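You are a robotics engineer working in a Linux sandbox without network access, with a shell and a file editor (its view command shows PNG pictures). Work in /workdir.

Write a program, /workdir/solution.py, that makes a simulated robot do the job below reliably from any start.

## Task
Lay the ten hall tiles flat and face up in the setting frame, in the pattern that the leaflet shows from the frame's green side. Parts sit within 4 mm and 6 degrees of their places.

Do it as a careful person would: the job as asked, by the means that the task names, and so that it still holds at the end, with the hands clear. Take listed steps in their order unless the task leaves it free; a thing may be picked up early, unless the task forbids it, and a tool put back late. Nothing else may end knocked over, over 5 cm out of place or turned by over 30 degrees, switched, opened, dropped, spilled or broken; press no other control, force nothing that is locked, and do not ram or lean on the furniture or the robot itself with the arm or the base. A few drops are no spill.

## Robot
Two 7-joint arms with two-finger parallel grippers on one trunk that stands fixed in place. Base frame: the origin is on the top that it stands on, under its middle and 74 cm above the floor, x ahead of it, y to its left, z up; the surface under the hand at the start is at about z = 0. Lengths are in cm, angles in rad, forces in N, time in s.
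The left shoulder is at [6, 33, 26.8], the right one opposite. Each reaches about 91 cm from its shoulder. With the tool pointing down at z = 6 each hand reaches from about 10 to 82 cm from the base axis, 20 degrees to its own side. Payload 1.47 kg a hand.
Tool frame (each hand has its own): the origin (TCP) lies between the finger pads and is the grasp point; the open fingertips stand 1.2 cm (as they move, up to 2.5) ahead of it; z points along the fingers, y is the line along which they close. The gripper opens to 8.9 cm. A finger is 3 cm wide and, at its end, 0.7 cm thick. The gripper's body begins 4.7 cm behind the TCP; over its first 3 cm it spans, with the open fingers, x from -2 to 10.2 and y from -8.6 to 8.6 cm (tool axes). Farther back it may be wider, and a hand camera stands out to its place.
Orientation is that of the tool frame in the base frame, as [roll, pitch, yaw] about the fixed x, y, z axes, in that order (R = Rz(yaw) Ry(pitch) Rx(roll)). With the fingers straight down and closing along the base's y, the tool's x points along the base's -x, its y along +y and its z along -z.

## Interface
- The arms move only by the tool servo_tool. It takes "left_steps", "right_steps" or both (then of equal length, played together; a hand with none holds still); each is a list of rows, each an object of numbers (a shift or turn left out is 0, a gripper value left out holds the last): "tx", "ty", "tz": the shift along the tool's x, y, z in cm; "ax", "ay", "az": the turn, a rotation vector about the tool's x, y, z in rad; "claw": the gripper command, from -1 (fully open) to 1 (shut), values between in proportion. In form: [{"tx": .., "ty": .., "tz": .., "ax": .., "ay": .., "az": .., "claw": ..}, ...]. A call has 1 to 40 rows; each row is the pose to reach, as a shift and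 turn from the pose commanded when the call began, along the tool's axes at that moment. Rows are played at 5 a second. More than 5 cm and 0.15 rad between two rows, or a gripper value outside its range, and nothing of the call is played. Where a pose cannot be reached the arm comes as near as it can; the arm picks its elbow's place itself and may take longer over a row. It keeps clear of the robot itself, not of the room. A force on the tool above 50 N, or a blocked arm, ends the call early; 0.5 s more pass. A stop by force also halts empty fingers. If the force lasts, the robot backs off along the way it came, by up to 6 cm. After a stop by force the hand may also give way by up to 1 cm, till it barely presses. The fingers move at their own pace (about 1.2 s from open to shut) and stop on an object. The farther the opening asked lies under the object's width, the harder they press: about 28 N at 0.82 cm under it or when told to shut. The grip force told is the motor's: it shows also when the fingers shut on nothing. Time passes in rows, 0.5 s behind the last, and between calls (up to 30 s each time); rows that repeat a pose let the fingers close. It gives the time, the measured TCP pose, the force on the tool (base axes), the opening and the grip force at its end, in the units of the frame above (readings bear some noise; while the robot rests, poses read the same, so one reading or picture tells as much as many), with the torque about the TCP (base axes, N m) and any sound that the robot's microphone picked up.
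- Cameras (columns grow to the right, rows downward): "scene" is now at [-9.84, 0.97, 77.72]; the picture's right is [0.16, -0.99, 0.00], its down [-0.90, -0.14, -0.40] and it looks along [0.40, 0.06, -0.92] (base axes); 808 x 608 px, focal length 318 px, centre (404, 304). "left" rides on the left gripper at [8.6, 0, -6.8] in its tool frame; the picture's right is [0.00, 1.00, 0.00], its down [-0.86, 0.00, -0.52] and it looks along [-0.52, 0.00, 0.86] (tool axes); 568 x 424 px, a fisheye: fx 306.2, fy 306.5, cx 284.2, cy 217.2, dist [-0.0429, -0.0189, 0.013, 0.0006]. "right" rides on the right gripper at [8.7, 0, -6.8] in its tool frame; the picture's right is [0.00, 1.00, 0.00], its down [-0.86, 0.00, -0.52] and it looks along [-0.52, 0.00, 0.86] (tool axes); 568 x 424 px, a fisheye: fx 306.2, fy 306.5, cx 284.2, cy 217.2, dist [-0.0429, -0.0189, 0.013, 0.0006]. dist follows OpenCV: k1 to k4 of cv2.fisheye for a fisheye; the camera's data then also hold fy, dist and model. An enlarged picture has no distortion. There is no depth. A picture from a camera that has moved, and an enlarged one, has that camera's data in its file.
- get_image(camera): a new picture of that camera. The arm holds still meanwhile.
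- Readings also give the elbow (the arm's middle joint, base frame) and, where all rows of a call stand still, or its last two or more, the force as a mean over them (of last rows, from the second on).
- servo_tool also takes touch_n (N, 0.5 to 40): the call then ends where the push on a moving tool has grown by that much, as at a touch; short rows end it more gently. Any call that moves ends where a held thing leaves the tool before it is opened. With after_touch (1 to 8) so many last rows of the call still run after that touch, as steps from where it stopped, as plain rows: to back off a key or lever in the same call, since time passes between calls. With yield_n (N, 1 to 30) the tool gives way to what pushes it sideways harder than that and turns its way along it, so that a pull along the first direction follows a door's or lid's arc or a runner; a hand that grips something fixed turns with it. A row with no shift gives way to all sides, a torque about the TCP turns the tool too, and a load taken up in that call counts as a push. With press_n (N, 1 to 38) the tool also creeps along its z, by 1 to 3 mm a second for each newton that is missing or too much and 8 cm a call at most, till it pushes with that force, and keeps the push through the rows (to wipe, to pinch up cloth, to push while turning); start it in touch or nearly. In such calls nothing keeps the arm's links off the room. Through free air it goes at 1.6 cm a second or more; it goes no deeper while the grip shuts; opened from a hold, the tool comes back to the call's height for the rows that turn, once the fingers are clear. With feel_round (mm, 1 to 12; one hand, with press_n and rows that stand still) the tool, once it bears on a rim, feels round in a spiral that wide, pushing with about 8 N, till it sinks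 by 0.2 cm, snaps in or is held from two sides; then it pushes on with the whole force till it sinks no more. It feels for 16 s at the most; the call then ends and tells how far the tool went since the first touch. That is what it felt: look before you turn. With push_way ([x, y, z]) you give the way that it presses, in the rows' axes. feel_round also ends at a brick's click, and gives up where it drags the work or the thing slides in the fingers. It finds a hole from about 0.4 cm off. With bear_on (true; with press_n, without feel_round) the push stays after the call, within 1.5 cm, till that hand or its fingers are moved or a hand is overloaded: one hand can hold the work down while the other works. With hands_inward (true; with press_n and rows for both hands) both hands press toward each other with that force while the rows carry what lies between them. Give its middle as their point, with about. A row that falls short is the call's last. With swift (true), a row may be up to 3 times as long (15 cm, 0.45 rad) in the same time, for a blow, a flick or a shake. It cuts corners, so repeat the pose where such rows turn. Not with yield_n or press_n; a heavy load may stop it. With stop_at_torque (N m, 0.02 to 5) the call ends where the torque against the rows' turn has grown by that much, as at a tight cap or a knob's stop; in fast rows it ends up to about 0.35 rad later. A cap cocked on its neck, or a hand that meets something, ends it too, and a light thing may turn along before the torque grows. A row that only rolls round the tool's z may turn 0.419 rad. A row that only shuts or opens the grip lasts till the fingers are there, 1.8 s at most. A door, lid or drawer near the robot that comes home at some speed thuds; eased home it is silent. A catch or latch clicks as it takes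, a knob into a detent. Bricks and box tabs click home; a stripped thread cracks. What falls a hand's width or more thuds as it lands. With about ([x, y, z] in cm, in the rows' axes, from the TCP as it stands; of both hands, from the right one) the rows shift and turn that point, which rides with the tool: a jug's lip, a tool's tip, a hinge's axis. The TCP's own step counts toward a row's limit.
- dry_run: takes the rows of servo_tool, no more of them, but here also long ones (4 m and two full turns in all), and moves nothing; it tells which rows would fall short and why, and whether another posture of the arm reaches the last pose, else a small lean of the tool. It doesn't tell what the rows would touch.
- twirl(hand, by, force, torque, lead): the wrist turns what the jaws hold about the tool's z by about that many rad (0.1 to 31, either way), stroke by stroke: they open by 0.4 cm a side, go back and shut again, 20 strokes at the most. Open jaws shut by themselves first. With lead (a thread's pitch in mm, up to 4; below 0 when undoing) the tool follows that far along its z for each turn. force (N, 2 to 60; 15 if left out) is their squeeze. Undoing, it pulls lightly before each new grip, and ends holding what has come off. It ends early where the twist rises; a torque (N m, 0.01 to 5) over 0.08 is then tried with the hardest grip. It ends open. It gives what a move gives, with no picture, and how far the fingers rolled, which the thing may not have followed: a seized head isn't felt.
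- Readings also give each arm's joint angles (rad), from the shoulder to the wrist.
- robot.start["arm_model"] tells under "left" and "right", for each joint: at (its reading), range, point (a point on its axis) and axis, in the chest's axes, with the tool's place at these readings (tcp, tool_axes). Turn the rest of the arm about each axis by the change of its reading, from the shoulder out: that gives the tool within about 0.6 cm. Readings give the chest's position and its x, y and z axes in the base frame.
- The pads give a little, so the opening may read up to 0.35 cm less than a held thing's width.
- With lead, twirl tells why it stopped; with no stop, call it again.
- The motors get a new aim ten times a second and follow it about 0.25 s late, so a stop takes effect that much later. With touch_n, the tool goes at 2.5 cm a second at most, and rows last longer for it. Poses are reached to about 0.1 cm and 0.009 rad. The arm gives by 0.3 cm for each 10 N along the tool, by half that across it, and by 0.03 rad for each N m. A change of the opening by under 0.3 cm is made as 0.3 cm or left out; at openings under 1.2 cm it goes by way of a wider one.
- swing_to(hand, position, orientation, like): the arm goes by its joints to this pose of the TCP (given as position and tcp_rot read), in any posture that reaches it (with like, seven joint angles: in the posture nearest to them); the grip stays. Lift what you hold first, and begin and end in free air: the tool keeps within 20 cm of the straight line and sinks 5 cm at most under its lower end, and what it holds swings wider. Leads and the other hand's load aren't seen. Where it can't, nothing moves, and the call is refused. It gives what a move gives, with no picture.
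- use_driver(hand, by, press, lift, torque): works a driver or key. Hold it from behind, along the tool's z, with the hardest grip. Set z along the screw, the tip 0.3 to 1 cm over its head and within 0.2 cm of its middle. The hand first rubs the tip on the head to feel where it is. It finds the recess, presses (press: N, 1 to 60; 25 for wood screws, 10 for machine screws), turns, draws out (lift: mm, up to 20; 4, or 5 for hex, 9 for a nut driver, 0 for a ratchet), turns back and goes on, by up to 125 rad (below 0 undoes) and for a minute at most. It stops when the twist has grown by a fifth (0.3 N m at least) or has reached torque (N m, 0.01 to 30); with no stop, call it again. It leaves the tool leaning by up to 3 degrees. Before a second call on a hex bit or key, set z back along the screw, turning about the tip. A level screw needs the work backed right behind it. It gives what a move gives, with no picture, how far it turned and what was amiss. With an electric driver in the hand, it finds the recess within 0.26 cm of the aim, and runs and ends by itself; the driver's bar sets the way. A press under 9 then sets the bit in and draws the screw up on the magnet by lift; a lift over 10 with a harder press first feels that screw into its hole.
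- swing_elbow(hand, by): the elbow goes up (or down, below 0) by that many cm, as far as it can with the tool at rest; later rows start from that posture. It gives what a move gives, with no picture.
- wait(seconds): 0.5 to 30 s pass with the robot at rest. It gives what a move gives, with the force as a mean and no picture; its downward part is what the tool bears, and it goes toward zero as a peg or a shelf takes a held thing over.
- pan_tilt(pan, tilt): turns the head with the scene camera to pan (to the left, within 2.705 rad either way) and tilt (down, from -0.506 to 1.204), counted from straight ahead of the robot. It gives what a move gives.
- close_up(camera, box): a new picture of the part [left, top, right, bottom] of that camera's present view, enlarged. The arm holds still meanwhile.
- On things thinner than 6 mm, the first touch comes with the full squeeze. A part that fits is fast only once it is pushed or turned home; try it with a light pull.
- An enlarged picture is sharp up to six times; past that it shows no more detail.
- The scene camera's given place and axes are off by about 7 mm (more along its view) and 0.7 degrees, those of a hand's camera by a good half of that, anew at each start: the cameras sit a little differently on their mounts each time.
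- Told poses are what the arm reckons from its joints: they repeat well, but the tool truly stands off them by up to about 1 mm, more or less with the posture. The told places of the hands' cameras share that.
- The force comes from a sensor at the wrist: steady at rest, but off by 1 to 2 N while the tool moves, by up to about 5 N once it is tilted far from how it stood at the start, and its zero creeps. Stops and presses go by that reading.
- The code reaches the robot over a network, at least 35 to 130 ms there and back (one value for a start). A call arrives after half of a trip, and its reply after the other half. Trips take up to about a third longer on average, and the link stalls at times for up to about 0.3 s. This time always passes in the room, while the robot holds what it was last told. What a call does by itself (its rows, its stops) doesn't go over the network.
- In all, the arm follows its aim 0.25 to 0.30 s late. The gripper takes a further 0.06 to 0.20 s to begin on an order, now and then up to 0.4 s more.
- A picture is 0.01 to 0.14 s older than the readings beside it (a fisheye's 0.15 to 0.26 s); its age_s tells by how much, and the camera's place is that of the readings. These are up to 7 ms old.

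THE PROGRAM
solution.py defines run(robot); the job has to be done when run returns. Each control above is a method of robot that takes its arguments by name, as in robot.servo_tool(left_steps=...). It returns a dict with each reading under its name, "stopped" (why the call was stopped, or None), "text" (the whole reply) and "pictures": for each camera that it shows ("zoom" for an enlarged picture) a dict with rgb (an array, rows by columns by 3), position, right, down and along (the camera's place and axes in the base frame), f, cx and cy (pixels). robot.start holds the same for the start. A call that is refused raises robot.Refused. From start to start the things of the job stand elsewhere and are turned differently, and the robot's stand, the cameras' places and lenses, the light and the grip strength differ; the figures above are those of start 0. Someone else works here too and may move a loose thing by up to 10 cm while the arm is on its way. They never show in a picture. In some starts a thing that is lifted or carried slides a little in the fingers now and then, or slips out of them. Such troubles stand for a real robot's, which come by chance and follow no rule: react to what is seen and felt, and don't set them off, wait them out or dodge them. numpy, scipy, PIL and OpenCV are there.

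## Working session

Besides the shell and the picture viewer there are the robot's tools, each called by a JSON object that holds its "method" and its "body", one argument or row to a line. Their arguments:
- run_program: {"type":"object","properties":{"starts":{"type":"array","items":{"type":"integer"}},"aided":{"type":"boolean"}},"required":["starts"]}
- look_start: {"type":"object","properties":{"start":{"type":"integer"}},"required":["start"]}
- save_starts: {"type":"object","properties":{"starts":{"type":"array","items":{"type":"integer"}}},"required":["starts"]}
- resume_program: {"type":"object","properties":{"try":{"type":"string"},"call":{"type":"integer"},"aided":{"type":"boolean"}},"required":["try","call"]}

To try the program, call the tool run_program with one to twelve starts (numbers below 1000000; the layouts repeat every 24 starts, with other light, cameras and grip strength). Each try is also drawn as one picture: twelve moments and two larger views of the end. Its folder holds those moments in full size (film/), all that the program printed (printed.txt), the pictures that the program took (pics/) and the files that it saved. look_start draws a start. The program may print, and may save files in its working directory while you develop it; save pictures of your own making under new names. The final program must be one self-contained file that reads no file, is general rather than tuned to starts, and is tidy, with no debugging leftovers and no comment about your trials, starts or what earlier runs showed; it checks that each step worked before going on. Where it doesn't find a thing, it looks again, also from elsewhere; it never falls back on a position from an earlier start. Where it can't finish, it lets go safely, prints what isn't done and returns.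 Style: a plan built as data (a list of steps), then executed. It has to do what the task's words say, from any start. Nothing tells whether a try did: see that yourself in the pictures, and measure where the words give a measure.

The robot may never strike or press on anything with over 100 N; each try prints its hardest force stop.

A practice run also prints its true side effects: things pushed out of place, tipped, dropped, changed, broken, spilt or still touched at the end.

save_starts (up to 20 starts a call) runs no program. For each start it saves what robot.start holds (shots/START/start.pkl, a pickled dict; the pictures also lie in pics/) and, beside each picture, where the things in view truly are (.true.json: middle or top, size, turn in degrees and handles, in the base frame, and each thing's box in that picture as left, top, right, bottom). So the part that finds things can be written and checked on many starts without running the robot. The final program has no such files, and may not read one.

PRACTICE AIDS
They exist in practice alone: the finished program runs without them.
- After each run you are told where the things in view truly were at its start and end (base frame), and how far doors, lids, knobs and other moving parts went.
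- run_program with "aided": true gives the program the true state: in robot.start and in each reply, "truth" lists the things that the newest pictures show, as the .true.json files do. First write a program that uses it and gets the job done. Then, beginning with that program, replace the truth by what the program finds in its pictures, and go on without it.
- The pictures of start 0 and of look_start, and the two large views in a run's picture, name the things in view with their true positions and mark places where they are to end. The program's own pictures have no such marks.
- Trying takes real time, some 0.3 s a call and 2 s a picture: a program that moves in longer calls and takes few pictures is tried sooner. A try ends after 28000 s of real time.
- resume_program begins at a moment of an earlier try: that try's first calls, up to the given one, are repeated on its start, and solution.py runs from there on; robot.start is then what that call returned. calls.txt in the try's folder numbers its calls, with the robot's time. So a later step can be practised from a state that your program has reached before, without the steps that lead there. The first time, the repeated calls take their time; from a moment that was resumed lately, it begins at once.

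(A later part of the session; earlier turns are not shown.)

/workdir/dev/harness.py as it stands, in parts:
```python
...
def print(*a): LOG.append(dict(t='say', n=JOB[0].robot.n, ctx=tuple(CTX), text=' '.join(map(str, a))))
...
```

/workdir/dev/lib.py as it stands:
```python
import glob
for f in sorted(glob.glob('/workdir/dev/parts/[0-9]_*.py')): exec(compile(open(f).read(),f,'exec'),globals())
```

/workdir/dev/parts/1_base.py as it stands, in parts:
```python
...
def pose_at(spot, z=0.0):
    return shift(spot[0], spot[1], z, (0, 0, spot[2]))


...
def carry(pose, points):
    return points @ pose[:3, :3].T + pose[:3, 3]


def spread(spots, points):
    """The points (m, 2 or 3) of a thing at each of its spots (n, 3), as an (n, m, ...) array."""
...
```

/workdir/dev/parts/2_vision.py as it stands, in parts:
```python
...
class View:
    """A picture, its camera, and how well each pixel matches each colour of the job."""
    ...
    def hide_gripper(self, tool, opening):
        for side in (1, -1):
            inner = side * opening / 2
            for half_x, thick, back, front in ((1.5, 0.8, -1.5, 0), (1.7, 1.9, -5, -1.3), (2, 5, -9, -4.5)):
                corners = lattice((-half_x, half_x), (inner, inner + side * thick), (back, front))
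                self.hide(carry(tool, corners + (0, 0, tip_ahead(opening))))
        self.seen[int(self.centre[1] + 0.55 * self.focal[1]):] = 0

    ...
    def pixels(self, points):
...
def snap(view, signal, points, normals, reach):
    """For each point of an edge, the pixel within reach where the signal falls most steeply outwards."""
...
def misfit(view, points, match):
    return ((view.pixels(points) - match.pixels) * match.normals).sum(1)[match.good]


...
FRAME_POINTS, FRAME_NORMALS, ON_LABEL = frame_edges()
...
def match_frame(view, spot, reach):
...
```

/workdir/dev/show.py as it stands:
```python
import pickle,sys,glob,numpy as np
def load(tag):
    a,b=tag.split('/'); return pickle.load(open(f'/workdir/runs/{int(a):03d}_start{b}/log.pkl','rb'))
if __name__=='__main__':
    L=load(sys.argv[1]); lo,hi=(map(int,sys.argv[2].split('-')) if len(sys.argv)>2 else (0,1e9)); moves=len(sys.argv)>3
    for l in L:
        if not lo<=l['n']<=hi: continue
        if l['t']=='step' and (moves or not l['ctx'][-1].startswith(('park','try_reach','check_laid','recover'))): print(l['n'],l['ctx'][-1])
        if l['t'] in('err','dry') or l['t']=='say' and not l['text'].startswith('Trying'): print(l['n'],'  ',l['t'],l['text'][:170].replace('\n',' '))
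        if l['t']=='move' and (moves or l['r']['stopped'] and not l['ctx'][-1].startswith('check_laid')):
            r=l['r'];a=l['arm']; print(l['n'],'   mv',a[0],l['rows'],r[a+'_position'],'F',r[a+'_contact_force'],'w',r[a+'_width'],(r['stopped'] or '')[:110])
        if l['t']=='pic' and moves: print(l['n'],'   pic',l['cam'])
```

```bash
cd /workdir/dev; cat parts/4_job.py
```

```text
# ---------------------------------------------------------------------------- holding tiles
GRIP_DEPTH = 0.65  # how far the fingertips reach down a tile's sides
CARRY_Z = 6.6      # height of a carried tile's face
PITCHES = (0.0, 0.3, 0.55)
Hold = namedtuple("Hold", "arm turn pitch")
Step = namedtuple("Step", "action arguments", defaults=[()])


def grasp(kind, hold):
    """The tool's pose in the axes of the tile that it holds. Pitched, it dips one corner of the fingertips."""
    corner = np.interp(hold.pitch, PITCHES, (1.5, 0.75, 0.25))
    return (shift(turn=(0, 0, hold.turn)) @ shift(-corner, 0, -GRIP_DEPTH - 0.3 * hold.pitch) @ DOWN
            @ shift(turn=(0, hold.pitch, 0)) @ shift(1.5, 0, -tip_ahead(WIDTH[kind])))


def turns_of(kind):
    return np.arange(0, 4, 2 if OUTLINE[kind] is MITRED else 1) * np.pi / 2


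def same_hold(kind, one, other):
    return one.arm is other.arm and one.pitch == other.pitch and (one.turn == other.turn or OUTLINE[kind] is SQUARE)


def lifted(pose, by):
    return shift(z=by) @ pose


def fingertips(tool, opening, thick=0.7):
    """The corners of the two fingertips' ends."""
    return [carry(tool, raised(box(1.5, thick / 2, 0, side * (opening + thick) / 2), tip_ahead(opening)))
            for side in (1, -1)]


def shadow(points):
    """The outline of some points, seen from above."""
    return cv2.convexHull(points[:, :2].astype(np.float32))[:, 0].astype(float)


def pressing_poses():
    """Tool poses that put an edge of the shut fingertips on the origin, with their lean."""
    poses = [(0.0, pose_at((0, 0, yaw)) @ DOWN @ shift(z=-tip_ahead(0))) for yaw in np.arange(8) * np.pi / 4]
    for lean, way, (x, y) in itertools.product((0.3, 0.6, 0.8), np.arange(16) * np.pi / 8, ((1, 0), (0, 1), (0, -1))):
        upright = pose_at((0, 0, way)) @ DOWN @ shift(turn=(-lean * y, lean * x, 0))
        poses.append((lean, upright @ shift(1.5 * x, 0.7 * y, -tip_ahead(0))))
    return poses


# ---------------------------------------------------------------------------- the job
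class Job:
    def __init__(self, robot):
        self.robot, self.readings, self.room = robot, dict(robot.start), Room()
        self.arms = [Arm(robot, self.readings, name, self.room) for name in ("left", "right")]
        self.arms[0].other, self.arms[1].other = self.arms[::-1]
        self.scene_mount, self.scene_tint = np.zeros(6), None
        self.frame = self.pattern = None
        self.tiles = []    # tiles that still lie about
        self.laid = {}     # slot: the tile's spot in the frame's axes
        self.refused = []  # (arm, pose) that proved out of reach
        self.views = []

    def perform(self, steps):
        for step in steps:
            getattr(self, step.action)(*step.arguments)

    # ------------------------------------------------------------------------ moving
    def travel(self, arm, pose, then=(), opening=None):
        rows = arm.route(pose, then)
        if rows is None:
            self.refused += [(arm, pose) for pose in (pose, *then)]
            raise Setback(f"the {arm.name} arm has no way there")
        if not arm.follow(rows, opening):
            raise Setback(f"the {arm.name} arm was stopped on its way")

    def park(self, arm):
        home = arm.poses_of(arm.parked)[0]
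        if np.linalg.norm((arm.aim - home)[:3, 3]) > 1:
            self.travel(arm, home)

    def leave_start(self):
        """Both hands go up and back, out of the way of everything, and the head turns to the table."""
        for arm in self.arms:
            start = arm.posture
            raised_up = np.array([start[0], 32, 45, start[3], 0, 0])
            if not arm.follow(arm.sweep([start, raised_up, arm.parked])):
                self.park(arm)
        self.readings.update(self.robot.pan_tilt(pan=0.0, tilt=1.1))

    def park_both(self):
        for arm in self.arms:
            self.park(arm)

    def allowed(self, arm, pose):
        return not any(other is arm and np.linalg.norm((pose - bad)[:3, 3]) < 1.5
                       and np.abs((pose - bad)[:3, :3]).max() < 0.15 for other, bad in self.refused)

    # ------------------------------------------------------------------------ looking
    def scene(self, points=None):
        """The head camera's view, or a close-up of these points."""
        view = View(self.robot.get_image(camera="scene")["pictures"]["scene"], self.scene_tint, self.scene_mount)
        self.scene_tint = view.tint
        if points is None:
            return view
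        pixels = np.clip(view.pixels(points), 0, np.array(view.seen.shape[::-1]) - 1)
        part = [int(value) for value in (*pixels.min(0), *pixels.max(0))]
        return View(self.robot.close_up(camera="scene", box=part)["pictures"]["zoom"], view.tint, self.scene_mount)

    def survey(self):
        """From the parked arms and the head: finds the leaflet, the table, the tub, the frame and the tiles."""
        self.park_both()
        self.views = views = [self.scene(), *(arm.look() for arm in self.arms)]
        self.room.leaflet = next((spot for spot in map(find_leaflet, views) if spot is not None), None)
        if self.room.leaflet is None:
            raise Setback("the leaflet is not in sight")
        for view in views:
            view.hide(leaflet_corners(self.room.leaflet))
        self.room.table = find_table(views, self.room.leaflet)
        tubs = (find_tub(view, self.room.table) for view in views)
        self.room.tub = next((spot for spot in tubs if spot is not None), None)
        frame, score = max(map(find_frame, views), key=lambda pair: pair[1])
        if score < 0.55:
            raise Setback("the frame is not in sight")
        self.frame = frame
        self.tiles = []
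        for view in views:
            self.note(view, fresh=False)

    def read_leaflet(self):
        around = on_sheet(box(9, 6.5, *PANEL_MIDDLE))
        self.pattern = read_pattern(self.scene(spread(self.room.leaflet, around)[0]), self.room.leaflet)
        if self.pattern is None:
            raise Setback("the leaflet's pattern is unclear")

    def open_table(self, points, margin=0.0):
        """Whether ground points lie on the table and clear of all that stands on it, tiles apart."""
        free = within(self.room.table, points, -4 - margin)
        for spot, half in ((self.frame, BOARD), (self.room.leaflet, (SHEET_WIDTH / 2, SHEET_FOOT))):
            local = carry(np.linalg.inv(pose_at(spot)), raised(points, 0))[..., :2]
            free &= np.linalg.norm(np.maximum(np.abs(local) - half, 0), axis=-1) > margin
        rounds = [(arm.base, BASE_RADIUS) for arm in self.arms] + [((0, 0), POST_RADIUS), (self.room.tub, TUB_RADIUS + 4)]
        for middle, radius in rounds:
            if middle is not None:
                free &= np.linalg.norm(points - middle, axis=-1) > radius + margin
        return free

    def note(self, view, fresh=True, near=None):
        """Brings the list of tiles up to date from a view, or from the part of it that is near a point."""
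        def wanted(points):
            return self.open_table(points) & (near is None or np.linalg.norm(points - near, axis=-1) < 17)

        view.hide(leaflet_corners(self.room.leaflet))
        if fresh:
            self.tiles = [tile for tile in self.tiles if not self.gone(view, tile)]
        found = [tile for tile in find_tiles(view, wanted) if self.open_table(tile.pose[:2, 3])]
        for tile in found:
            twins = [old for old in self.tiles if old not in found and old.kind == tile.kind
                     and (overlap(old, tile) or np.linalg.norm((old.pose - tile.pose)[:2, 3]) < 3)]
            if all(tile.score - tile.blur + 0.1 * fresh > old.score - old.blur for old in twins):
                self.tiles = [old for old in self.tiles if old not in twins] + [tile]
        return found

    @staticmethod
    def gone(view, tile):
        face = carry(tile.pose, raised(rim(0.6 * OUTLINE[tile.kind], 0.5, 0.1)[0], 0))
        return view.pixel_size(tile.pose[:3, 3]) < 0.3 and view.match("wood", face).mean() > 0.7

    def hunt(self, kind):
        """Looks for a missing tile: again from the parked arms, then from round each arm's base."""
        self.survey()
        for arm, bearing in itertools.product(self.arms, (0.4, -1.1, 1.2, -0.4)):
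            if any(tile.kind == kind for tile in self.tiles):
                return
            pose = arm.poses_of([bearing * arm.side, 28, 28, 0, 0, 0])[0]
            self.park(arm.other)
            if arm.suits([pose])[0] and (rows := arm.route(pose)) is not None and arm.follow(rows):
                self.note(arm.look())
        if not any(tile.kind == kind for tile in self.tiles):
            raise Stuck(f"no {kind} tile is to be found")

    def calibrate(self, arm):
        """Finds how the hand's camera sits, from views of the frame with the hand turned all round."""
        self.park(arm.other)
        views = []
        for roll, x, z in ((0, -5, 15), (-2.3, 5, 10), (-0.8, -5, 10), (0.8, 5, 13), (2.3, -5, 10)):
            wanted = spread(self.frame, np.array([(x, 0.0)]))[0, 0]
            spots = wanted + lattice(*[np.arange(-12.0, 13, 3)] * 2)
            spots = spots[np.argsort(np.linalg.norm(spots - wanted, axis=1))]
            out = spots - arm.base
            poses = arm.poses_of([(np.arctan2(y, x), np.hypot(x, y), z, roll, 0, 0) for x, y in out])
            room, own = arm.margins(poses)
            for pose in poses[(room > 4) & (own > 1.5)][:3]:
                if (rows := arm.route(pose)) is not None and arm.follow(rows, 3.0):
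                    views.append(arm.look())
                    break
        if len(views) >= 3:
            mount, frame, share = fit_mount(views, self.frame, (2, 2, 0.1))
            if share > 0.55:
                arm.mount, arm.calibrated, self.frame = mount, True, frame
                return
        self.survey()
        raise Setback(f"the {arm.name} hand's views of the frame disagree")

    def align_cameras(self):
        """Calibrates the hand nearest to the frame, then the head camera by the frame as that hand saw it."""
        self.calibrate(min(self.arms, key=lambda arm: abs(np.linalg.norm(self.frame[:2] - arm.base) - 35)))
        self.park_both()
        mount, _, share = fit_mount([self.scene()], self.frame, (0.05, 0.05, 0.003))
        if share > 0.5 and np.all(np.abs(mount) < 4 * MOUNT_LEEWAY):
            self.scene_mount = mount
        self.survey()

    # ------------------------------------------------------------------------ choosing
    def slot_pose(self, slot, offset=(0.0, 0.0), z=LAID_Z):
        return pose_at(self.frame) @ pose_at(SLOTS[slot] + (*offset, 0), z)

    def holds(self, kind, pose, pitch):
        """The holds on a tile at this pose that an arm can reach, each with its cost."""
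        found = []
        for arm, turn in itertools.product(self.arms, turns_of(kind)):
            hold = Hold(arm, turn, pitch)
            tool = pose @ grasp(kind, hold)
            room, own = np.min(arm.margins(np.array([tool, lifted(tool, CARRY_Z - pose[2, 3])])), 1)
            if room > 1.0 and own > 0.0 and self.allowed(arm, tool):
                roll = abs(arm.posture_of(tool)[3])
                found.append((hold, 8 * max(0, 5 - room) + 8 * max(0, 3 - own) + 3 * roll + 60 * max(0, roll - 2.8)))
        return found

    def obstacles(self, tile):
        return ([footprint(other) for other in self.tiles if other is not tile]
                + [spread(self.frame, box(*BOARD))[0], spread(self.room.leaflet, box(SHEET_WIDTH / 2, SHEET_FOOT))[0]])

    def finger_play(self, tile, hold):
        """How far each finger can stand off the tile as it comes down beside it; 0 where there is no room."""
        tool, obstacles = tile.pose @ grasp(tile.kind, hold), self.obstacles(tile)
        for play in (1.2, 0.8, 0.5, 0.3):
            fingers = [shadow(tip) for tip in fingertips(tool, WIDTH[tile.kind] + 2 * play)]
            if all(gap(finger, outline)[0] > 0.3 * play + 0.1 for finger in fingers for outline in obstacles):
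                return play
        return 0.0

    def pickings(self, tiles, pitch):
        """The ways to pick up these tiles, as (cost, tile, hold)."""
        found = []
        for tile in tiles:
            for hold, cost in self.holds(tile.kind, tile.pose, pitch):
                if play := self.finger_play(tile, hold):
                    swap = 25 * (hold.arm.other.aim[2, 3] < 50) + 15 * (not hold.arm.calibrated)
                    way = 0.3 * np.linalg.norm(tile.pose[:2, 3] - self.frame[:2])
                    found.append((cost + swap + way + 30 * (1.2 - play) + 150 * max(0, 0.75 - tile.score), tile, hold))
        return sorted(found, key=lambda option: option[0])

    def steps_for(self, slot):
        """What brings a tile into the slot, or else nearer to where it can be taken for it."""
        kind = self.pattern[slot]
        tiles = [tile for tile in self.tiles if tile.kind == kind]
        if not tiles:
            return [Step("hunt", (kind,))]
        seats = next(filter(None, (self.holds(kind, self.slot_pose(slot), pitch) for pitch in PITCHES)), None)
        if seats is None:
            raise Stuck("neither arm reaches the " + name_of(slot))
        direct = [(cost + seat_cost, tile, hold, seat) for cost, tile, hold in self.pickings(tiles, seats[0][0].pitch)
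                  for seat, seat_cost in seats if same_hold(kind, hold, seat)]
        if direct:
            _, tile, hold, seat = min(direct, key=lambda option: option[0])
            if not hold.arm.calibrated:
                return [Step("calibrate", (hold.arm,))]
            return [Step("try_reach", (slot, seat)), Step("take", (tile, hold)), Step("set_in", (slot, seat)),
                    Step("check_laid", (slot, seat))]
        for pitch in PITCHES:
            for _, tile, hold in self.pickings(tiles, pitch):
                if (spot := self.relay_spot(tile, hold, [seat for seat, _ in seats])) is not None:
                    return [Step("take", (tile, hold)), Step("put_down", (hold.arm, spot))]
            if pitch == 0 and (way := self.drag_way(tiles)) is not None:
                return [Step("drag", way)]
        if self.refused or any(tile.blur > 0.1 for tile in tiles):
            self.refused = []
            return [Step("survey")]
        raise Stuck(f"no {kind} tile is within reach")

    def free_spots(self, tile, near):
        """Bare places on the table with room for a tile and the fingers, the nearest first."""
        spots = lattice(np.arange(0.0, 75, 3), np.arange(-90.0, 91, 3))
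        spots = spots[self.open_table(spots, 6.5)]
        for other in self.tiles:
            if other is not tile:
                spots = spots[gap(box(0.1, 0.1), footprint(other), spots) > 6.5]
        ring = spots[:, None] + 5 * heading(np.arange(8) * np.pi / 4)
        spots = spots[wood_at(self.views, raised(ring, 0)).mean(1) > 0.6]
        return spots[np.argsort(np.linalg.norm(spots - near, axis=1))]

    def relay_spot(self, tile, hold, seats):
        """Where a tile in this hold can be put down so that it can be taken in one of the holds `seats`."""
        near = (tile.pose[:2, 3] + self.frame[:2]) / 2
        poses = np.array([pose_at((*spot, yaw), THICK) for spot in self.free_spots(tile, near)[:120]
                          for yaw in np.arange(8) * np.pi / 4])

        def easy(some_hold):
            tools = poses @ grasp(tile.kind, some_hold)
            room, own = some_hold.arm.margins(tools)
            return (room > 4) & (own > 3) & [self.allowed(some_hold.arm, tool) for tool in tools]

        good = easy(hold) & np.any([easy(seat) for seat in seats], 0) if len(poses) else []
        return spot_of(poses[np.argmax(good)]) if np.any(good) else None

    def drag_way(self, tiles):
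        """How to slide one of these tiles, with a fingertip on its face, to where it can be picked up."""
        leans, presses = map(np.array, zip(*pressing_poses()))
        options = []
        for tile in tiles:
            outline, obstacles = footprint(tile), self.obstacles(tile)
            middle, goals = shift(*tile.pose[:3, 3]), 0
            for length, angle in itertools.product((4, 7, 10, 14, 19), np.arange(16) * np.pi / 8):
                by = length * heading(angle)
                path = np.outer(np.linspace(0, 1, 12), by)
                corners = self.open_table(outline + path[:, None], 0.6)
                if (any(gap(outline, other, path).min() < min(0.8, gap(outline, other)[0] - 0.01)
                        or gap(outline, other, [by])[0] < 1.5 for other in obstacles)
                        or np.any(corners < corners[0]) or not self.open_table(tile.pose[:2, 3] + by, 3)):
                    continue
                after = [cost for _, cost in self.holds(tile.kind, shift(*by) @ tile.pose, 0.0)]
                if min(after, default=99) > 14:
                    continue
                for arm in self.arms:
                    ends = [start @ middle @ presses for start in (np.eye(4), shift(z=4.5), shift(*by))]
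                    room, own = np.min([arm.margins(poses) for poses in ends], 0)
                    costs = length + 20 * leans + 6 * np.maximum(0, 3 - own) + 15 * (arm.other.aim[2, 3] < 50)
                    options += [(costs[i] + 100 * (1 - tile.score), (arm, tile, ends[0][i], by))
                                for i in np.flatnonzero((room > 2) & (own > 0))]
                if (goals := goals + 1) == 12:
                    break
        options.sort(key=lambda option: option[0])
        return next((way for _, way in options if self.allowed(way[0], way[2])), None)

    # ------------------------------------------------------------------------ handling tiles
    def try_reach(self, slot, seat):
        self.park(seat.arm.other)
        tool = self.slot_pose(slot) @ grasp(self.pattern[slot], seat)
        if seat.arm.route(lifted(tool, CARRY_Z - LAID_Z), [tool]) is None:
            self.refused.append((seat.arm, tool))
            raise Setback(f"the {seat.arm.name} arm does not reach the {name_of(slot)} that way")

    def sight(self, arm, tile):
        """The tile as the hand above it sees it now."""
        found = self.note(arm.look(), near=tile.pose[:2, 3])
        for seen in found:
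            if seen.kind == tile.kind and np.linalg.norm((seen.pose - tile.pose)[:2, 3]) < 2.5:
                self.tiles = [old for old in self.tiles if old is not tile and old is not seen
                              and not (old.kind == seen.kind and overlap(old, seen))] + [seen]
                return seen
        self.tiles = [old for old in self.tiles if old is not tile]
        raise Setback(f"the {tile.kind} tile is not where it was")

    def take(self, tile, hold):
        arm, kind, width = hold.arm, tile.kind, WIDTH[tile.kind]
        self.park(arm.other)
        tool = tile.pose @ grasp(kind, hold)
        self.travel(arm, lifted(tool, CARRY_Z - THICK), [tool], width + 2.4)
        seen = self.sight(arm, tile)
        turned = wrap(spot_of(seen.pose)[2] - spot_of(tile.pose)[2])
        if OUTLINE[kind] is SQUARE:
            quarters = round(turned / (np.pi / 2)) * np.pi / 2
            seen.pose, turned = seen.pose @ shift(turn=(0, 0, -quarters)), turned - quarters
        tool, play = seen.pose @ grasp(kind, hold), self.finger_play(seen, hold)
        if abs(turned) > 0.3 or not play or not arm.suits([tool])[0]:
            raise Setback(f"the {kind} tile lies otherwise than it seemed")
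        arm.move(lifted(tool, 2.0), width + 2 * play)
        if not arm.feel(tool):
            raise Setback(f"the fingers met something beside the {kind} tile")
        arm.grip(width - 1.0)
        if abs(arm.opening - width) > 0.3:
            raise Setback(f"the grip on the {kind} tile failed")
        self.tiles.remove(seen)
        arm.load, arm.held = seen, np.linalg.inv(grasp(kind, hold))
        arm.move(lifted(tool, CARRY_Z - THICK))
        self.check_load(arm)

    def check_load(self, arm):
        if arm.opening < WIDTH[arm.load.kind] - 0.4:
            raise Setback(f"the {arm.load.kind} tile slipped out of the fingers")

    def measure_load(self, arm, view):
        self.check_load(arm)
        held, share = fit_held_tile(view, arm.load.kind, arm.tool, arm.held)
        if share > 0.4:
            arm.held = held

    def let_go(self, arm):
        arm.grip(WIDTH[arm.load.kind] + 0.7)
        arm.load = None

    def put_down(self, arm, spot):
        """Sets the held tile down on the table."""
        tool = pose_at(spot, THICK) @ np.linalg.inv(arm.held)
        self.travel(arm, lifted(tool, CARRY_Z - THICK), [tool])
        view = arm.look()
        self.measure_load(arm, view)
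        tool = pose_at(spot, THICK) @ np.linalg.inv(arm.held)
        arm.move(lifted(tool, 2.0))
        arm.feel(tool)
        self.check_load(arm)
        self.tiles.append(Tile(arm.load.kind, arm.tool @ arm.held @ np.eye(4), arm.load.score, 0.1))
        self.tiles[-1].pose = pose_at(spot, THICK)
        self.let_go(arm)
        arm.move(lifted(arm.aim, CARRY_Z - THICK))

    def drag(self, arm, tile, press, by):
        self.park(arm.other)
        self.travel(arm, lifted(press, 4.5), [press, shift(*by) @ press], 4.0)
        view = arm.look()
        if view.sample(view.seen, tile.pose[:3, 3]) > 0.99:
            for seen in self.note(view, near=tile.pose[:2, 3]):
                if seen.kind == tile.kind and np.linalg.norm((seen.pose - tile.pose)[:2, 3]) < 2.5:
                    press, tile = shift(*(seen.pose - tile.pose)[:2, 3]) @ press, seen
            if self.gone(view, tile):
                raise Setback(f"the {tile.kind} tile is not where it was")
        arm.move(lifted(press, 1.5), 0.0)
        arm.grip(0.0)
        self.tiles = [old for old in self.tiles if not (old.kind == tile.kind and overlap(old, tile))]
        if arm.feel(lifted(press, -0.5), step=0.2) or arm.tool[2, 3] > press[2, 3] + 0.6:
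            self.refused.append((arm, press))
            self.tiles.append(tile)
            raise Setback(f"the fingertips did not find the {tile.kind} tile's face")
        start = arm.tool[:2, 3]
        arm.follow(arm.line(shift(*by, -0.1) @ arm.aim, 0.8))
        self.tiles.append(Tile(tile.kind, shift(*arm.tool[:2, 3] - start) @ tile.pose, tile.score, 0.3))
        arm.move(lifted(arm.aim, 5.0))

    def seating(self, slot):
        """Offsets from the slot's middle: where the tile enters with most play, and where it leaves most room."""
        bay, place = slot
        outline = spread(SLOTS[slot], OUTLINE[self.pattern[slot]])[0]
        offsets = lattice(*[np.arange(-0.6, 0.61, 0.02)] * 2)
        to_rails = (BAY - np.abs(outline - (BAYS[bay], 0) + offsets[:, None])).min((1, 2))
        to_tiles = np.min([gap(outline, spread(spot, OUTLINE[self.pattern[other]])[0], offsets)
                           for other, spot in self.laid.items()] + [np.ones(len(offsets))], 0)
        distance, play = np.linalg.norm(offsets, axis=1), np.minimum(to_rails, to_tiles)
        entry = np.argmax(np.minimum(play, 0.35) - 0.05 * distance)
        later = [other for other in SLOTS if other[0] == bay and other != slot and other not in self.laid]
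        if not later:
            return offsets[entry], offsets[entry]
        rail_gap = 0.15 if (bay, "middle") in self.laid else 0.03
        fits = (to_tiles >= min(0.03, play[entry])) & (to_rails >= min(rail_gap, play[entry] - 0.02)) & (distance < 0.22)
        away = -np.sum([SLOTS[other][:2] - (BAYS[bay], 0) for other in later], 0)
        fits[entry] = True
        return offsets[entry], offsets[fits][np.argmax(offsets[fits] @ away - 0.3 * distance[fits])]

    def seat_tool(self, arm, slot, turn, offset):
        """The lowest tool pose over the slot at which the fingertips still clear the rails and the laid tiles."""
        tool = self.slot_pose(slot, offset, LAID_Z + 0.08) @ shift(turn=(0, 0, turn)) @ np.linalg.inv(arm.held)
        tips = fingertips(tool, WIDTH[arm.load.kind], 1.3)
        laid = [spread(self.frame, spread(spot, OUTLINE[self.pattern[other]])[0])[0] for other, spot in self.laid.items()]
        beside = any(gap(shadow(tip), outline)[0] < 0.1 for tip in tips for outline in laid)
        return lifted(tool, max(0.0, (LAID_Z if beside else RAIL_Z) + 0.13 - np.vstack(tips)[:, 2].min()))

    def follow_frame(self, view):
        """Measures the frame anew; tells how far it is from where it was."""
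        frame = fit_frame(view, self.frame)
        if frame is None:
            view.hide(leaflet_corners(self.room.leaflet))
            rough, score = find_frame(view)
            frame = fit_frame(view, rough) if score > 0.35 else None
        if frame is None:
            self.frame_lost = True
            raise Setback("the frame is not where it was")
        moved = np.linalg.norm(frame[:2] - self.frame[:2]) + 10 * abs(wrap(frame[2] - self.frame[2]))
        self.frame = frame
        return moved

    def set_in(self, slot, seat):
        """Carries the held tile over its slot, lowers it in, eases it against its neighbours and lets go."""
        arm = seat.arm
        turn = round(wrap(spot_of(np.linalg.inv(grasp(arm.load.kind, seat) @ arm.held))[2]) / (np.pi / 2)) * np.pi / 2
        entry, rest = self.seating(slot)
        for aside in ((0, 0), (0, 0), (0.1, 0.1), (-0.1, -0.1), (0.1, -0.1), (-0.1, 0.1)):
            tool = self.seat_tool(arm, slot, turn, entry)
            hover = lifted(tool, CARRY_Z - (tool @ arm.held)[2, 3])
            if np.abs(hover - arm.aim)[:2].max() > 0.3:
                self.travel(arm, hover, [tool])
            view = arm.look()
            self.measure_load(arm, view)
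            if self.follow_frame(view) > 1.5:
                continue
            tool = self.seat_tool(arm, slot, turn, entry + aside)
            arm.move(lifted(tool, LAID_Z + THICK + 0.45 - (tool @ arm.held)[2, 3]))
            if arm.feel(tool, step=0.25) or arm.tool[2, 3] < tool[2, 3] + 0.2:
                break
            self.check_load(arm)
            arm.move(lifted(arm.aim, hover[2, 3] - arm.aim[2, 3]))
        else:
            raise Setback(f"the tile does not go into the {name_of(slot)}")
        self.check_load(arm)
        goal = self.seat_tool(arm, slot, turn, rest)
        arm.feel(goal, 3.0, 0.1)
        for _ in range(4):
            error = (goal - arm.tool)[:3, 3]
            if np.abs(error).max() < 0.05 or np.linalg.norm(arm.force) > 3:
                break
            arm.follow([shift(*np.clip(0.7 * error, -0.08, 0.08)) @ arm.aim])
        self.check_load(arm)
        self.laid[slot] = spot_of(np.linalg.inv(pose_at(self.frame)) @ arm.tool @ arm.held @ shift(turn=(0, 0, -turn)))
        self.let_go(arm)
        arm.move(lifted(arm.aim, hover[2, 3] - arm.aim[2, 3]))

    def check_laid(self, slot, seat):
        """Pats the tile with the shut fingertips: it lies flat if they meet it at the right height."""
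        arm = seat.arm
        arm.look()
        hover = arm.aim
        arm.grip(0.0)
        lowest = np.vstack(fingertips(hover, 0.0))[:, 2].min()
        arm.move(lifted(hover, LAID_Z + 1.2 - lowest))
        touched = not arm.feel(lifted(hover, LAID_Z - 0.4 - lowest), step=0.15)
        height = np.vstack(fingertips(arm.tool, 0.0))[:, 2].min() + 0.03 * arm.force[2]
        arm.move(hover)
        print(slot, "pat", touched, round(height - LAID_Z, 2))

    def recover(self):
        """After a setback: gets the fingers clear of the work, and nothing is left in them."""
        for arm in self.arms:
            if arm.load is not None and arm.opening < WIDTH[arm.load.kind] - 0.4:
                self.tiles.append(Tile(arm.load.kind, arm.aim @ arm.held))
                arm.load = None
                arm.look()
                raise Stuck("dropped")
            if arm.load is None and arm.aim[2, 3] < 7:
                arm.grip(min(arm.opening + 0.8, FULL_OPENING))
            if arm.aim[2, 3] < 8:
                arm.follow(arm.line(lifted(arm.aim, 8.5 - arm.aim[2, 3])))
            if arm.load is not None:
                self.put_down(arm, spot_of(arm.load.pose))

    def lay(self, slot):
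        if slot not in self.laid:
            self.perform(self.steps_for(slot))
        return slot in self.laid


def name_of(slot):
    return f"{slot[1]} slot of the {slot[0]} bay"


PLAN = [Step("leave_start"), Step("survey"), Step("read_leaflet"), Step("align_cameras"),
        *(Step("lay", (slot,)) for slot in SLOTS), Step("park_both")]


def run(robot):
    job = Job(robot)
    try:
        for step in PLAN:
            for _ in range(25):
                try:
                    if getattr(job, step.action)(*step.arguments) is not False:
                        break
                except Setback as setback:
                    print("Trying again:", setback)
                    job.recover()
            else:
                raise Stuck(f"the step {step.action} keeps failing")
    except Stuck as reason:
        print("Stopped:", reason)
```

```bash
cd /workdir/dev; python3 show.py 11/4 | head -70; ls ../runs/011_start4 | head
```

```text
0 leave_start 
3 survey 
6 read_leaflet 
8 calibrate l
26 survey 
30 take black(14,6) l/0/0.0
33    err the black tile is not where it was
34 take black(15,10) l/180/0.0
37    err the black tile is not where it was
38 take black(17,14) l/180/0.0
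45 set_in left-left l/180/0.0
58    say ('left', 'left') pat True 0.05
59 take black(42,-17) l/180/0.0
66 set_in left-far l/180/0.0
69    err the frame is not where it was
69 put_down l [41.2, -16.6, 2.7]
77 take black(41,-17) l/180/0.0
84 set_in left-far l/180/0.0
87    err the frame is not where it was
87 put_down l [41.5, -16.7, 2.7]
95 take black(41,-17) l/180/0.0
102 set_in left-far l/180/0.0
105    err the frame is not where it was
105 put_down l [41.8, -16.7, 2.7]
113 take black(42,-17) l/180/0.0
120 set_in left-far l/180/0.0
123    err the frame is not where it was
123 put_down l [42.2, -16.7, 2.7]
131 take black(42,-17) l/180/0.0
138 set_in left-far l/180/0.0
151    say ('left', 'far') pat True 0.06
152 take red(21,-19) l/270/0.0
159 set_in left-middle l/90/0.0
173    say ('left', 'middle') pat True 0.05
174 take cream(45,32) l/0/0.0
181 set_in left-right l/0/0.0
194    say ('left', 'right') pat True 0.03
195 take cream(27,-36) l/0/0.0
202 set_in left-near l/0/0.0
205    err the frame is not where it was
205 put_down l [26.6, -35.5, 1.0]
213 take cream(27,-35) l/0/0.0
220 set_in left-near l/0/0.0
223    err the frame is not where it was
223 put_down l [27.1, -35.0, 1.0]
231 take cream(27,-35) l/0/0.0
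238 set_in left-near l/0/0.0
241    err the frame is not where it was
241 put_down l [27.6, -34.4, 1.0]
249 take cream(28,-34) l/0/0.0
256 set_in left-near l/0/0.0
259    err the frame is not where it was
259 put_down l [28.1, -33.7, 1.0]
267 take cream(28,-34) l/0/0.0
274 set_in left-near l/0/0.0
277    err the frame is not where it was
277 put_down l [28.5, -33.1, 1.0]
282    mv l 5 [29.08, -32.39, 3.73] F [-0.1, 0.1, -0.1] w 2.47 stopped in row 5 (left hand): the force on the tool changed by as much as was asked; the commanded pose now li
285 take cream(29,-33) l/0/0.0
292 set_in left-near l/0/0.0
295    err the frame is not where it was
295 put_down l [29.0, -32.4, 1.0]
303 take cream(29,-32) l/0/0.0
310 set_in left-near l/0/0.0
313    err the frame is not where it was
313 put_down l [29.4, -31.8, 0.9]
321 take cream(29,-32) l/0/0.0
328 set_in left-near l/0/0.0
331    err the frame is not where it was
331 put_down l [29.9, -31.1, 0.9]
calls.txt
film
film.png
log.pkl
pics
printed.txt
solution.py
```

```bash
cd /workdir/dev; cat > t10.py <<'E'
from lib import *
from show import load
L=load('11/4')
last=None
for l in L:
    if l['t']=='pic' and l['truth']:
        s=[(t['name'][:14],t['centre'][:2],t['yaw']) for t in l['truth'] if 'black' in t['name'] or 'frame' in t['name']]
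        if l['n']<70: print(l['n'],l['cam'],l['ctx'][-1][:30],s)
E
python3 t10.py | cut -c1-330
```

```text
4 scene survey  [('tile setting f', [33.1, 5.3], -88.0), ('black mitred t', [13.8, 6.4], 63.0), ('black mitred t', [41.3, -16.5], 153.0), ('black mitred t', [13.6, -9.9], 152.0), ('black mitred t', [41.3, -45.0], 36.0)]
5 left survey  [('tile setting f', [33.1, 5.3], -88.0), ('black mitred t', [13.8, 6.4], 63.0), ('black mitred t', [41.3, -16.5], 153.0), ('black mitred t', [13.6, -9.9], 152.0), ('black mitred t', [41.3, -45.0], 36.0)]
6 right survey  [('tile setting f', [33.1, 5.3], -88.0), ('black mitred t', [13.8, 6.4], 63.0), ('black mitred t', [41.3, -16.5], 153.0), ('black mitred t', [13.6, -9.9], 152.0), ('black mitred t', [41.3, -45.0], 36.0)]
7 scene read_leaflet  [('tile setting f', [33.1, 5.3], -88.0), ('black mitred t', [13.8, 6.4], 63.0), ('black mitred t', [41.3, -16.5], 153.0), ('black mitred t', [13.6, -9.9], 152.0), ('black mitred t', [41.3, -45.0], 36.0)]
8 zoom read_leaflet  [('tile setting f', [33.1, 5.3], -88.0), ('black mitred t', [13.8, 6.4], 63.0), ('black mitred t', [41.3, -16.5], 153.0), ('black mitred t', [13.6, -9.9], 152.0), ('black mitred t', [41.3, -45.0], 36.0)]
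11 left calibrate l [('tile setting f', [33.1, 5.3], -88.0), ('black mitred t', [13.8, 6.4], 63.0), ('black mitred t', [41.3, -16.5], 153.0), ('black mitred t', [13.6, -9.9], 152.0), ('black mitred t', [41.3, -45.0], 36.0)]
14 left calibrate l [('tile setting f', [33.1, 5.3], -88.0), ('black mitred t', [13.8, 6.4], 63.0), ('black mitred t', [41.3, -16.5], 153.0), ('black mitred t', [13.6, -9.9], 152.0), ('black mitred t', [41.3, -45.0], 36.0)]
17 left calibrate l [('tile setting f', [33.1, 5.3], -88.0), ('black mitred t', [13.8, 6.4], 63.0), ('black mitred t', [41.3, -16.5], 153.0), ('black mitred t', [13.6, -9.9], 152.0), ('black mitred t', [41.3, -45.0], 36.0)]
20 left calibrate l [('tile setting f', [33.1, 5.3], -88.0), ('black mitred t', [13.8, 6.4], 63.0), ('black mitred t', [41.3, -16.5], 153.0), ('black mitred t', [13.6, -9.9], 152.0), ('black mitred t', [41.3, -45.0], 36.0)]
23 left calibrate l [('tile setting f', [33.1, 5.3], -88.0), ('black mitred t', [13.8, 6.4], 63.0), ('black mitred t', [41.3, -16.5], 153.0), ('black mitred t', [13.6, -9.9], 152.0), ('black mitred t', [41.3, -45.0], 36.0)]Traceback (most recent call last):
  File "/workdir/dev/t10.py", line 8, in <module>
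    if l['n']<70: print(l['n'],l['cam'],l['ctx'][-1][:30],s)
                                        ~~~~~~~~^^^^
IndexError: tuple index out of range
```

```bash
cd /workdir/dev; cat > t10.py <<'E'
from lib import *
from show import load
L=load('11/4')
last=None
for l in L:
    if l['t']=='pic' and l['truth'] and 24<l['n']<70:
        s=[(t['centre'][:2],t['yaw']) for t in l['truth'] if 'black' in t['name'] or 'frame' in t['name']]
        print(l['n'],l['cam'],(l['ctx'] or ('',))[-1][:20],s)
E
python3 t10.py | cut -c1-230
```

```text
26 scene  [([33.1, 5.3], -88.0), ([13.8, 6.4], 63.0), ([41.3, -16.5], 153.0), ([13.6, -9.9], 152.0), ([41.3, -45.0], 36.0)]
27 scene survey  [([33.1, 5.3], -88.0), ([13.8, 6.4], 63.0), ([41.3, -16.5], 153.0), ([13.6, -9.9], 152.0), ([41.3, -45.0], 36.0)]
28 left survey  [([33.1, 5.3], -88.0), ([13.8, 6.4], 63.0), ([41.3, -16.5], 153.0), ([13.6, -9.9], 152.0), ([41.3, -45.0], 36.0)]
29 right survey  [([33.1, 5.3], -88.0), ([13.8, 6.4], 63.0), ([41.3, -16.5], 153.0), ([13.6, -9.9], 152.0), ([41.3, -45.0], 36.0)]
33 left take black(14,6) l/0 [([33.1, 5.3], -88.0), ([15.9, 11.7], 63.0), ([41.3, -16.5], 153.0), ([13.6, -9.9], 152.0), ([41.3, -45.0], 36.0)]
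37 left take black(15,10) l/ [([33.1, 5.3], -88.0), ([16.8, 14.3], 63.0), ([41.3, -16.5], 153.0), ([13.6, -9.9], 152.0), ([41.3, -45.0], 36.0)]
41 left take black(17,14) l/ [([33.1, 5.3], -88.0), ([16.8, 14.3], 63.0), ([41.3, -16.5], 153.0), ([13.6, -9.9], 152.0), ([41.3, -45.0], 36.0)]
48 left set_in left-left l/1 [([33.1, 5.3], -88.0), ([32.6, 14.2], -177.0), ([41.3, -16.5], 153.0), ([13.6, -9.9], 152.0), ([41.3, -45.0], 36.0)]
54 left check_laid left-left [([33.1, 5.3], -88.0), ([32.9, 14.6], -178.0), ([41.3, -16.5], 153.0), ([13.6, -9.9], 152.0), ([41.3, -45.0], 36.0)]
62 left take black(42,-17) l [([33.1, 5.3], -88.0), ([32.9, 14.6], -178.0), ([41.3, -16.5], 153.0), ([13.6, -9.9], 152.0), ([41.3, -45.0], 36.0)]
69 left set_in left-far l/18 [([33.1, 5.3], -88.0), ([32.9, 14.6], -178.0), ([36.6, 10.8], 92.0), ([13.6, -9.9], 152.0), ([41.3, -45.0], 36.0)]
```

```bash
cd /workdir/dev; cat > util.py <<'E'
from lib import *
from show import load
def pic_of(l):
    p=dict(l['pic']); p['rgb']=cv2.imdecode(p['rgb'],1); return p
def view_of(l,hide=True):
    v=View(pic_of(l),l['tint'],l['mount'])
    if hide and l['tool'] is not None: v.hide_gripper(l['tool'],l['opening'])
    return v
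def at(L,n): return [l for l in L if l['t']=='pic' and l['n']==n][0]
def canvas(v,k=2): return cv2.resize(np.clip(v.rgb*(0.6+0.4*v.seen[...,None]),0,255).astype(np.uint8)[...,::-1],None,fx=k,fy=k,interpolation=cv2.INTER_CUBIC)
def dots(im,px,c,k=2,r=1):
    for p in px:
        if np.all(np.abs(p)<3000): cv2.circle(im,tuple(int(round(x)) for x in (p+0.5)*k-0.5),r,c,-1)
E
cat > t11.py <<'E'
from util import *
L=load('11/4'); ims=[]
for n in (69,205):
    l=at(L,n); v=view_of(l); spot=l['frame']
    m=match_frame(v,spot,4); im=canvas(v)
    dots(im,v.pixels(spread(spot,FRAME_POINTS)[0]),(255,0,0)); dots(im,m.pixels[m.good],(0,255,0))
    close = np.abs(misfit(v, spread(spot, FRAME_POINTS)[0], m)) < 0.8
    print(np.abs(FRAME_NORMALS[m.good][close, :2]).sum(0))
    ims.append(im)
cv2.imwrite('/tmp/a.png',cv2.resize(np.hstack(ims),None,fx=.8,fy=.8))
E
python3 t11.py
```

```text
[ 3. 28.]
[ 0. 46.]
```

View /tmp/a.png

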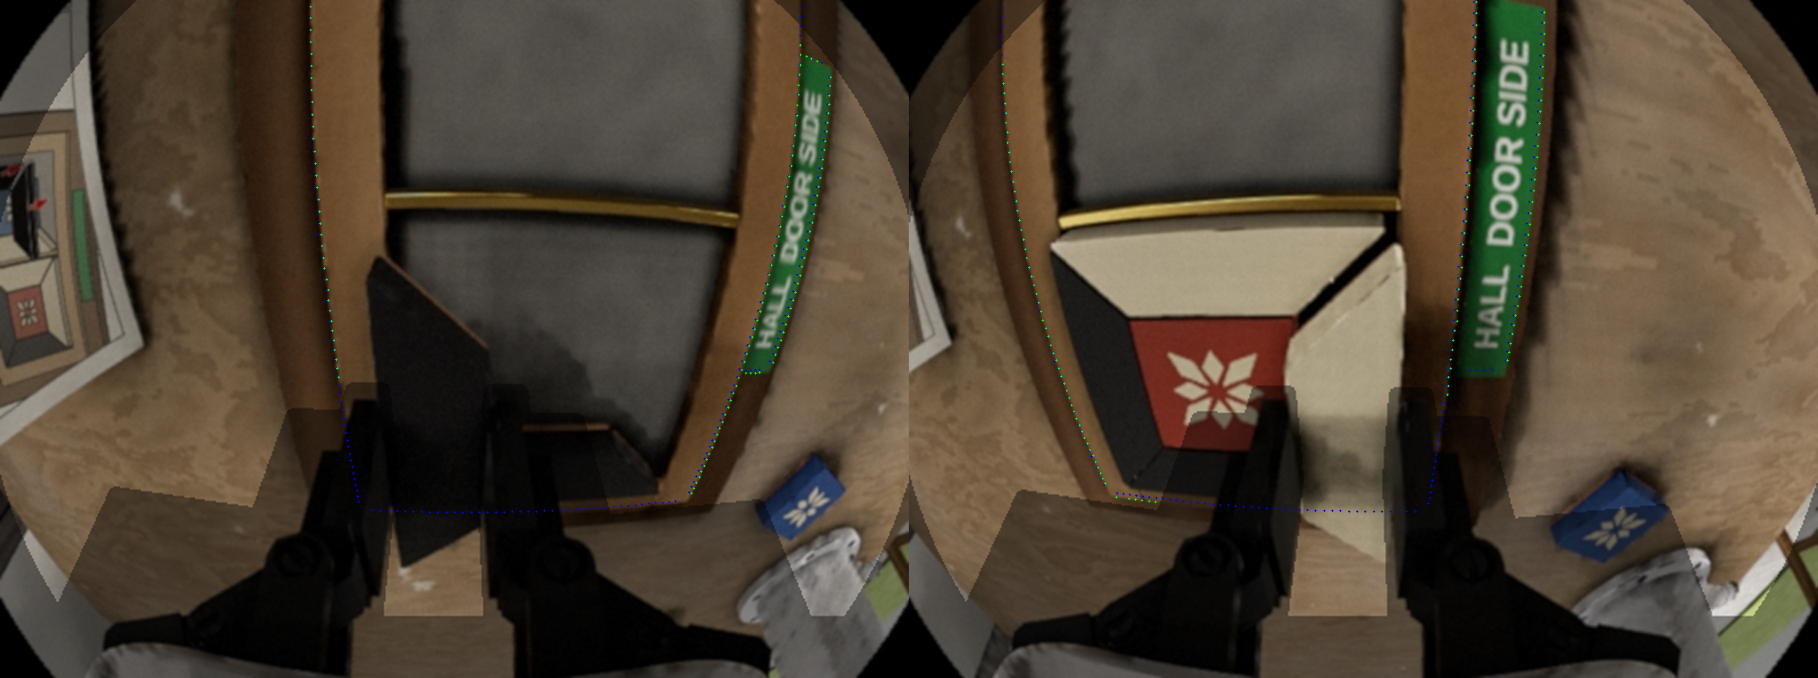

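```bash
cd /workdir/dev; cat > t12.py <<'E'
from util import *
from scipy.optimize import least_squares
L=load('11/4')
cal=[l for l in L if l['t']=='pic' and l['n']>30][0]; mount=cal['mount']; spot=cal['frame']
obs=[]; ims=[]
for l in L:
    if l['t']=='pic' and l['cam']=='left' and (8<l['n']<25 or l['ctx'][-1].startswith(('set_in','check'))) and l['n']<160 and l['n'] not in (87,105,123):
        l=dict(l,mount=mount); v=view_of(l)
        eye=carry(np.linalg.inv(pose_at(spot)),v.eye)
        sig=np.minimum(v.rgb[...,0],v.rgb[...,1])-v.rgb[...,2]
        ys=np.linspace(-4.6,4.6,25)
        for s in (1,-1):
            pts=np.column_stack([0*ys+0.2*s,ys,0*ys+2.6]); nr=np.tile([s,0,0.],(25,1))
            m=snap(v,sig,spread(spot,pts)[0],spread(spot*(0,0,1),nr)[0],6)
            r=misfit(v,spread(spot,pts)[0],m)
            away=s*(eye[0]-0.2*s)<0
            if m.good.sum()>8:
                print(l['n'],s,'away' if away else 'toward',eye.round(1),m.good.sum(),np.median(r).round(2),r.std().round(2))
                if away: obs.append((v,s,ys,m))
        c=v.pixels(spread(spot,np.array([[0,0,2.6]]))[0])[0].astype(int)
        if 40<c[0]<520 and 40<c[1]<380: ims.append(cv2.resize(v.rgb[c[1]-30:c[1]+30,c[0]-30:c[0]+30,::-1],None,fx=4,fy=4,interpolation=cv2.INTER_CUBIC))
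f=lambda p: np.concatenate([misfit(v,spread(spot,np.column_stack([0*ys+p[0]*s+p[2],ys,0*ys+p[1]]))[0],m) for v,s,ys,m in obs])
r=least_squares(f,[0.2,2.6,0],loss='cauchy'); print(r.x,np.median(np.abs(r.fun)))
cv2.imwrite('/tmp/a.png',np.hstack(ims[:8]))
E
python3 t12.py
```

```text
11 1 toward [ 1.5  7.3 21.7] 25 0.34 0.56
11 -1 away [ 1.5  7.3 21.7] 25 -0.09 0.48
14 1 toward [ 4.5 -7.  16.7] 25 1.88 0.74
14 -1 away [ 4.5 -7.  16.7] 25 -2.04 0.43
17 1 toward [ 4.   1.2 16.7] 25 2.32 0.67
17 -1 away [ 4.   1.2 16.7] 25 -2.77 0.55
20 1 toward [ 7.   9.7 19.6] 18 0.21 0.38
20 -1 away [ 7.   9.7 19.6] 19 -0.24 0.37
23 1 away [-12.9   1.8  16.8] 11 -0.18 0.35
23 -1 toward [-12.9   1.8  16.8] 10 0.51 0.13
48 1 away [-8.6  8.4 15.2] 25 0.98 0.24
48 -1 toward [-8.6  8.4 15.2] 25 -0.94 0.53
54 1 away [-8.8  8.8 15.1] 25 0.83 0.32
54 -1 toward [-8.8  8.8 15.1] 25 -1.03 0.49
69 1 toward [ 3.1  3.3 15.2] 25 2.23 1.01
69 -1 away [ 3.1  3.3 15.2] 25 -2.36 0.34
141 1 toward [ 3.1  3.4 15.2] 25 0.75 0.85
141 -1 away [ 3.1  3.4 15.2] 25 -1.41 0.56
147 1 toward [ 3.   3.5 15.1] 25 1.63 0.6
147 -1 away [ 3.   3.5 15.1] 25 -2.55 0.49
[ 0.03119187  2.97833891 -0.16022143] 0.3818835445855532[ WARN:0@0.728] global loadsave.cpp:1063 imwrite_ Unsupported depth image for selected encoder is fallbacked to CV_8U.
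```

View /tmp/a.png

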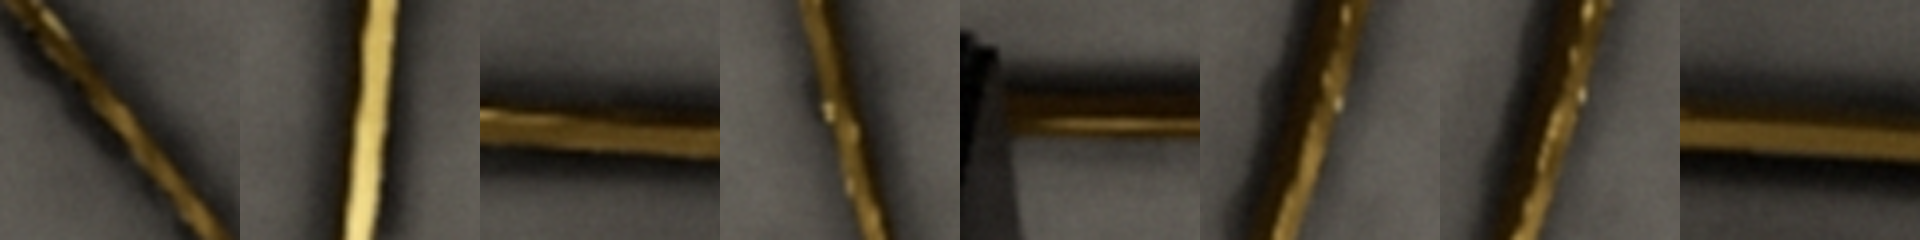

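```bash
cd /workdir/dev; cat > t13.py <<'E'
from util import *
L=load('11/4')
for l in L:
    if l['t']=='pic' and l['cam']=='left' and l['n']<160:
        v=view_of(l,False)
        print(l['n'],(np.linalg.inv(l['tool'])@v.told)[:3,3].round(3),l['pic'].get('age_s'))
E
python3 t13.py | head -30; sed -n 10,16p ../runs/011_start4/calls.txt | cut -c1-200
```

```text
5 [ 8.665 -0.035 -6.81 ] 0.195
11 [ 8.646 -0.022 -6.847] 0.211
14 [ 8.652  0.025 -6.846] 0.219
17 [ 8.596  0.023 -6.834] 0.202
20 [ 8.661e+00  1.000e-03 -6.815e+00] 0.208
23 [ 8.645 -0.01  -6.867] 0.215
28 [ 8.664  0.03  -6.853] 0.216
33 [ 8.673  0.014 -6.823] 0.216
37 [ 8.632 -0.019 -6.823] 0.218
41 [ 8.67 -0.01 -6.82] 0.197
48 [ 8.657 -0.012 -6.837] 0.226
54 [ 8.702  0.016 -6.859] 0.196
62 [ 8.662  0.012 -6.887] 0.194
69 [ 8.595 -0.1   -6.847] 0.212
72 [ 8.622 -0.051 -6.771] 0.222
80 [ 8.651e+00 -1.000e-03 -6.866e+00] 0.194
87 [ 8.604 -0.032 -6.817] 0.202
90 [ 8.666  0.016 -6.847] 0.209
98 [ 8.667  0.015 -6.817] 0.202
105 [ 8.637 -0.067 -6.833] 0.201
108 [ 8.654 -0.039 -6.807] 0.194
116 [ 8.677e+00 -1.000e-03 -6.847e+00] 0.198
123 [ 8.611 -0.041 -6.805] 0.202
126 [ 8.65   0.037 -6.829] 0.205
134 [ 8.639 -0.012 -6.816] 0.198
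141 [ 8.705 -0.038 -6.884] 0.196
147 [ 8.651  0.011 -6.813] 0.199
155 [ 8.652  0.144 -6.688] 0.201
10 21.8 s servo_tool
11 21.9 s get_image
12 22.1 s dry_run
13 26.7 s servo_tool
14 26.8 s get_image
15 27.0 s dry_run
16 30.2 s servo_tool
```

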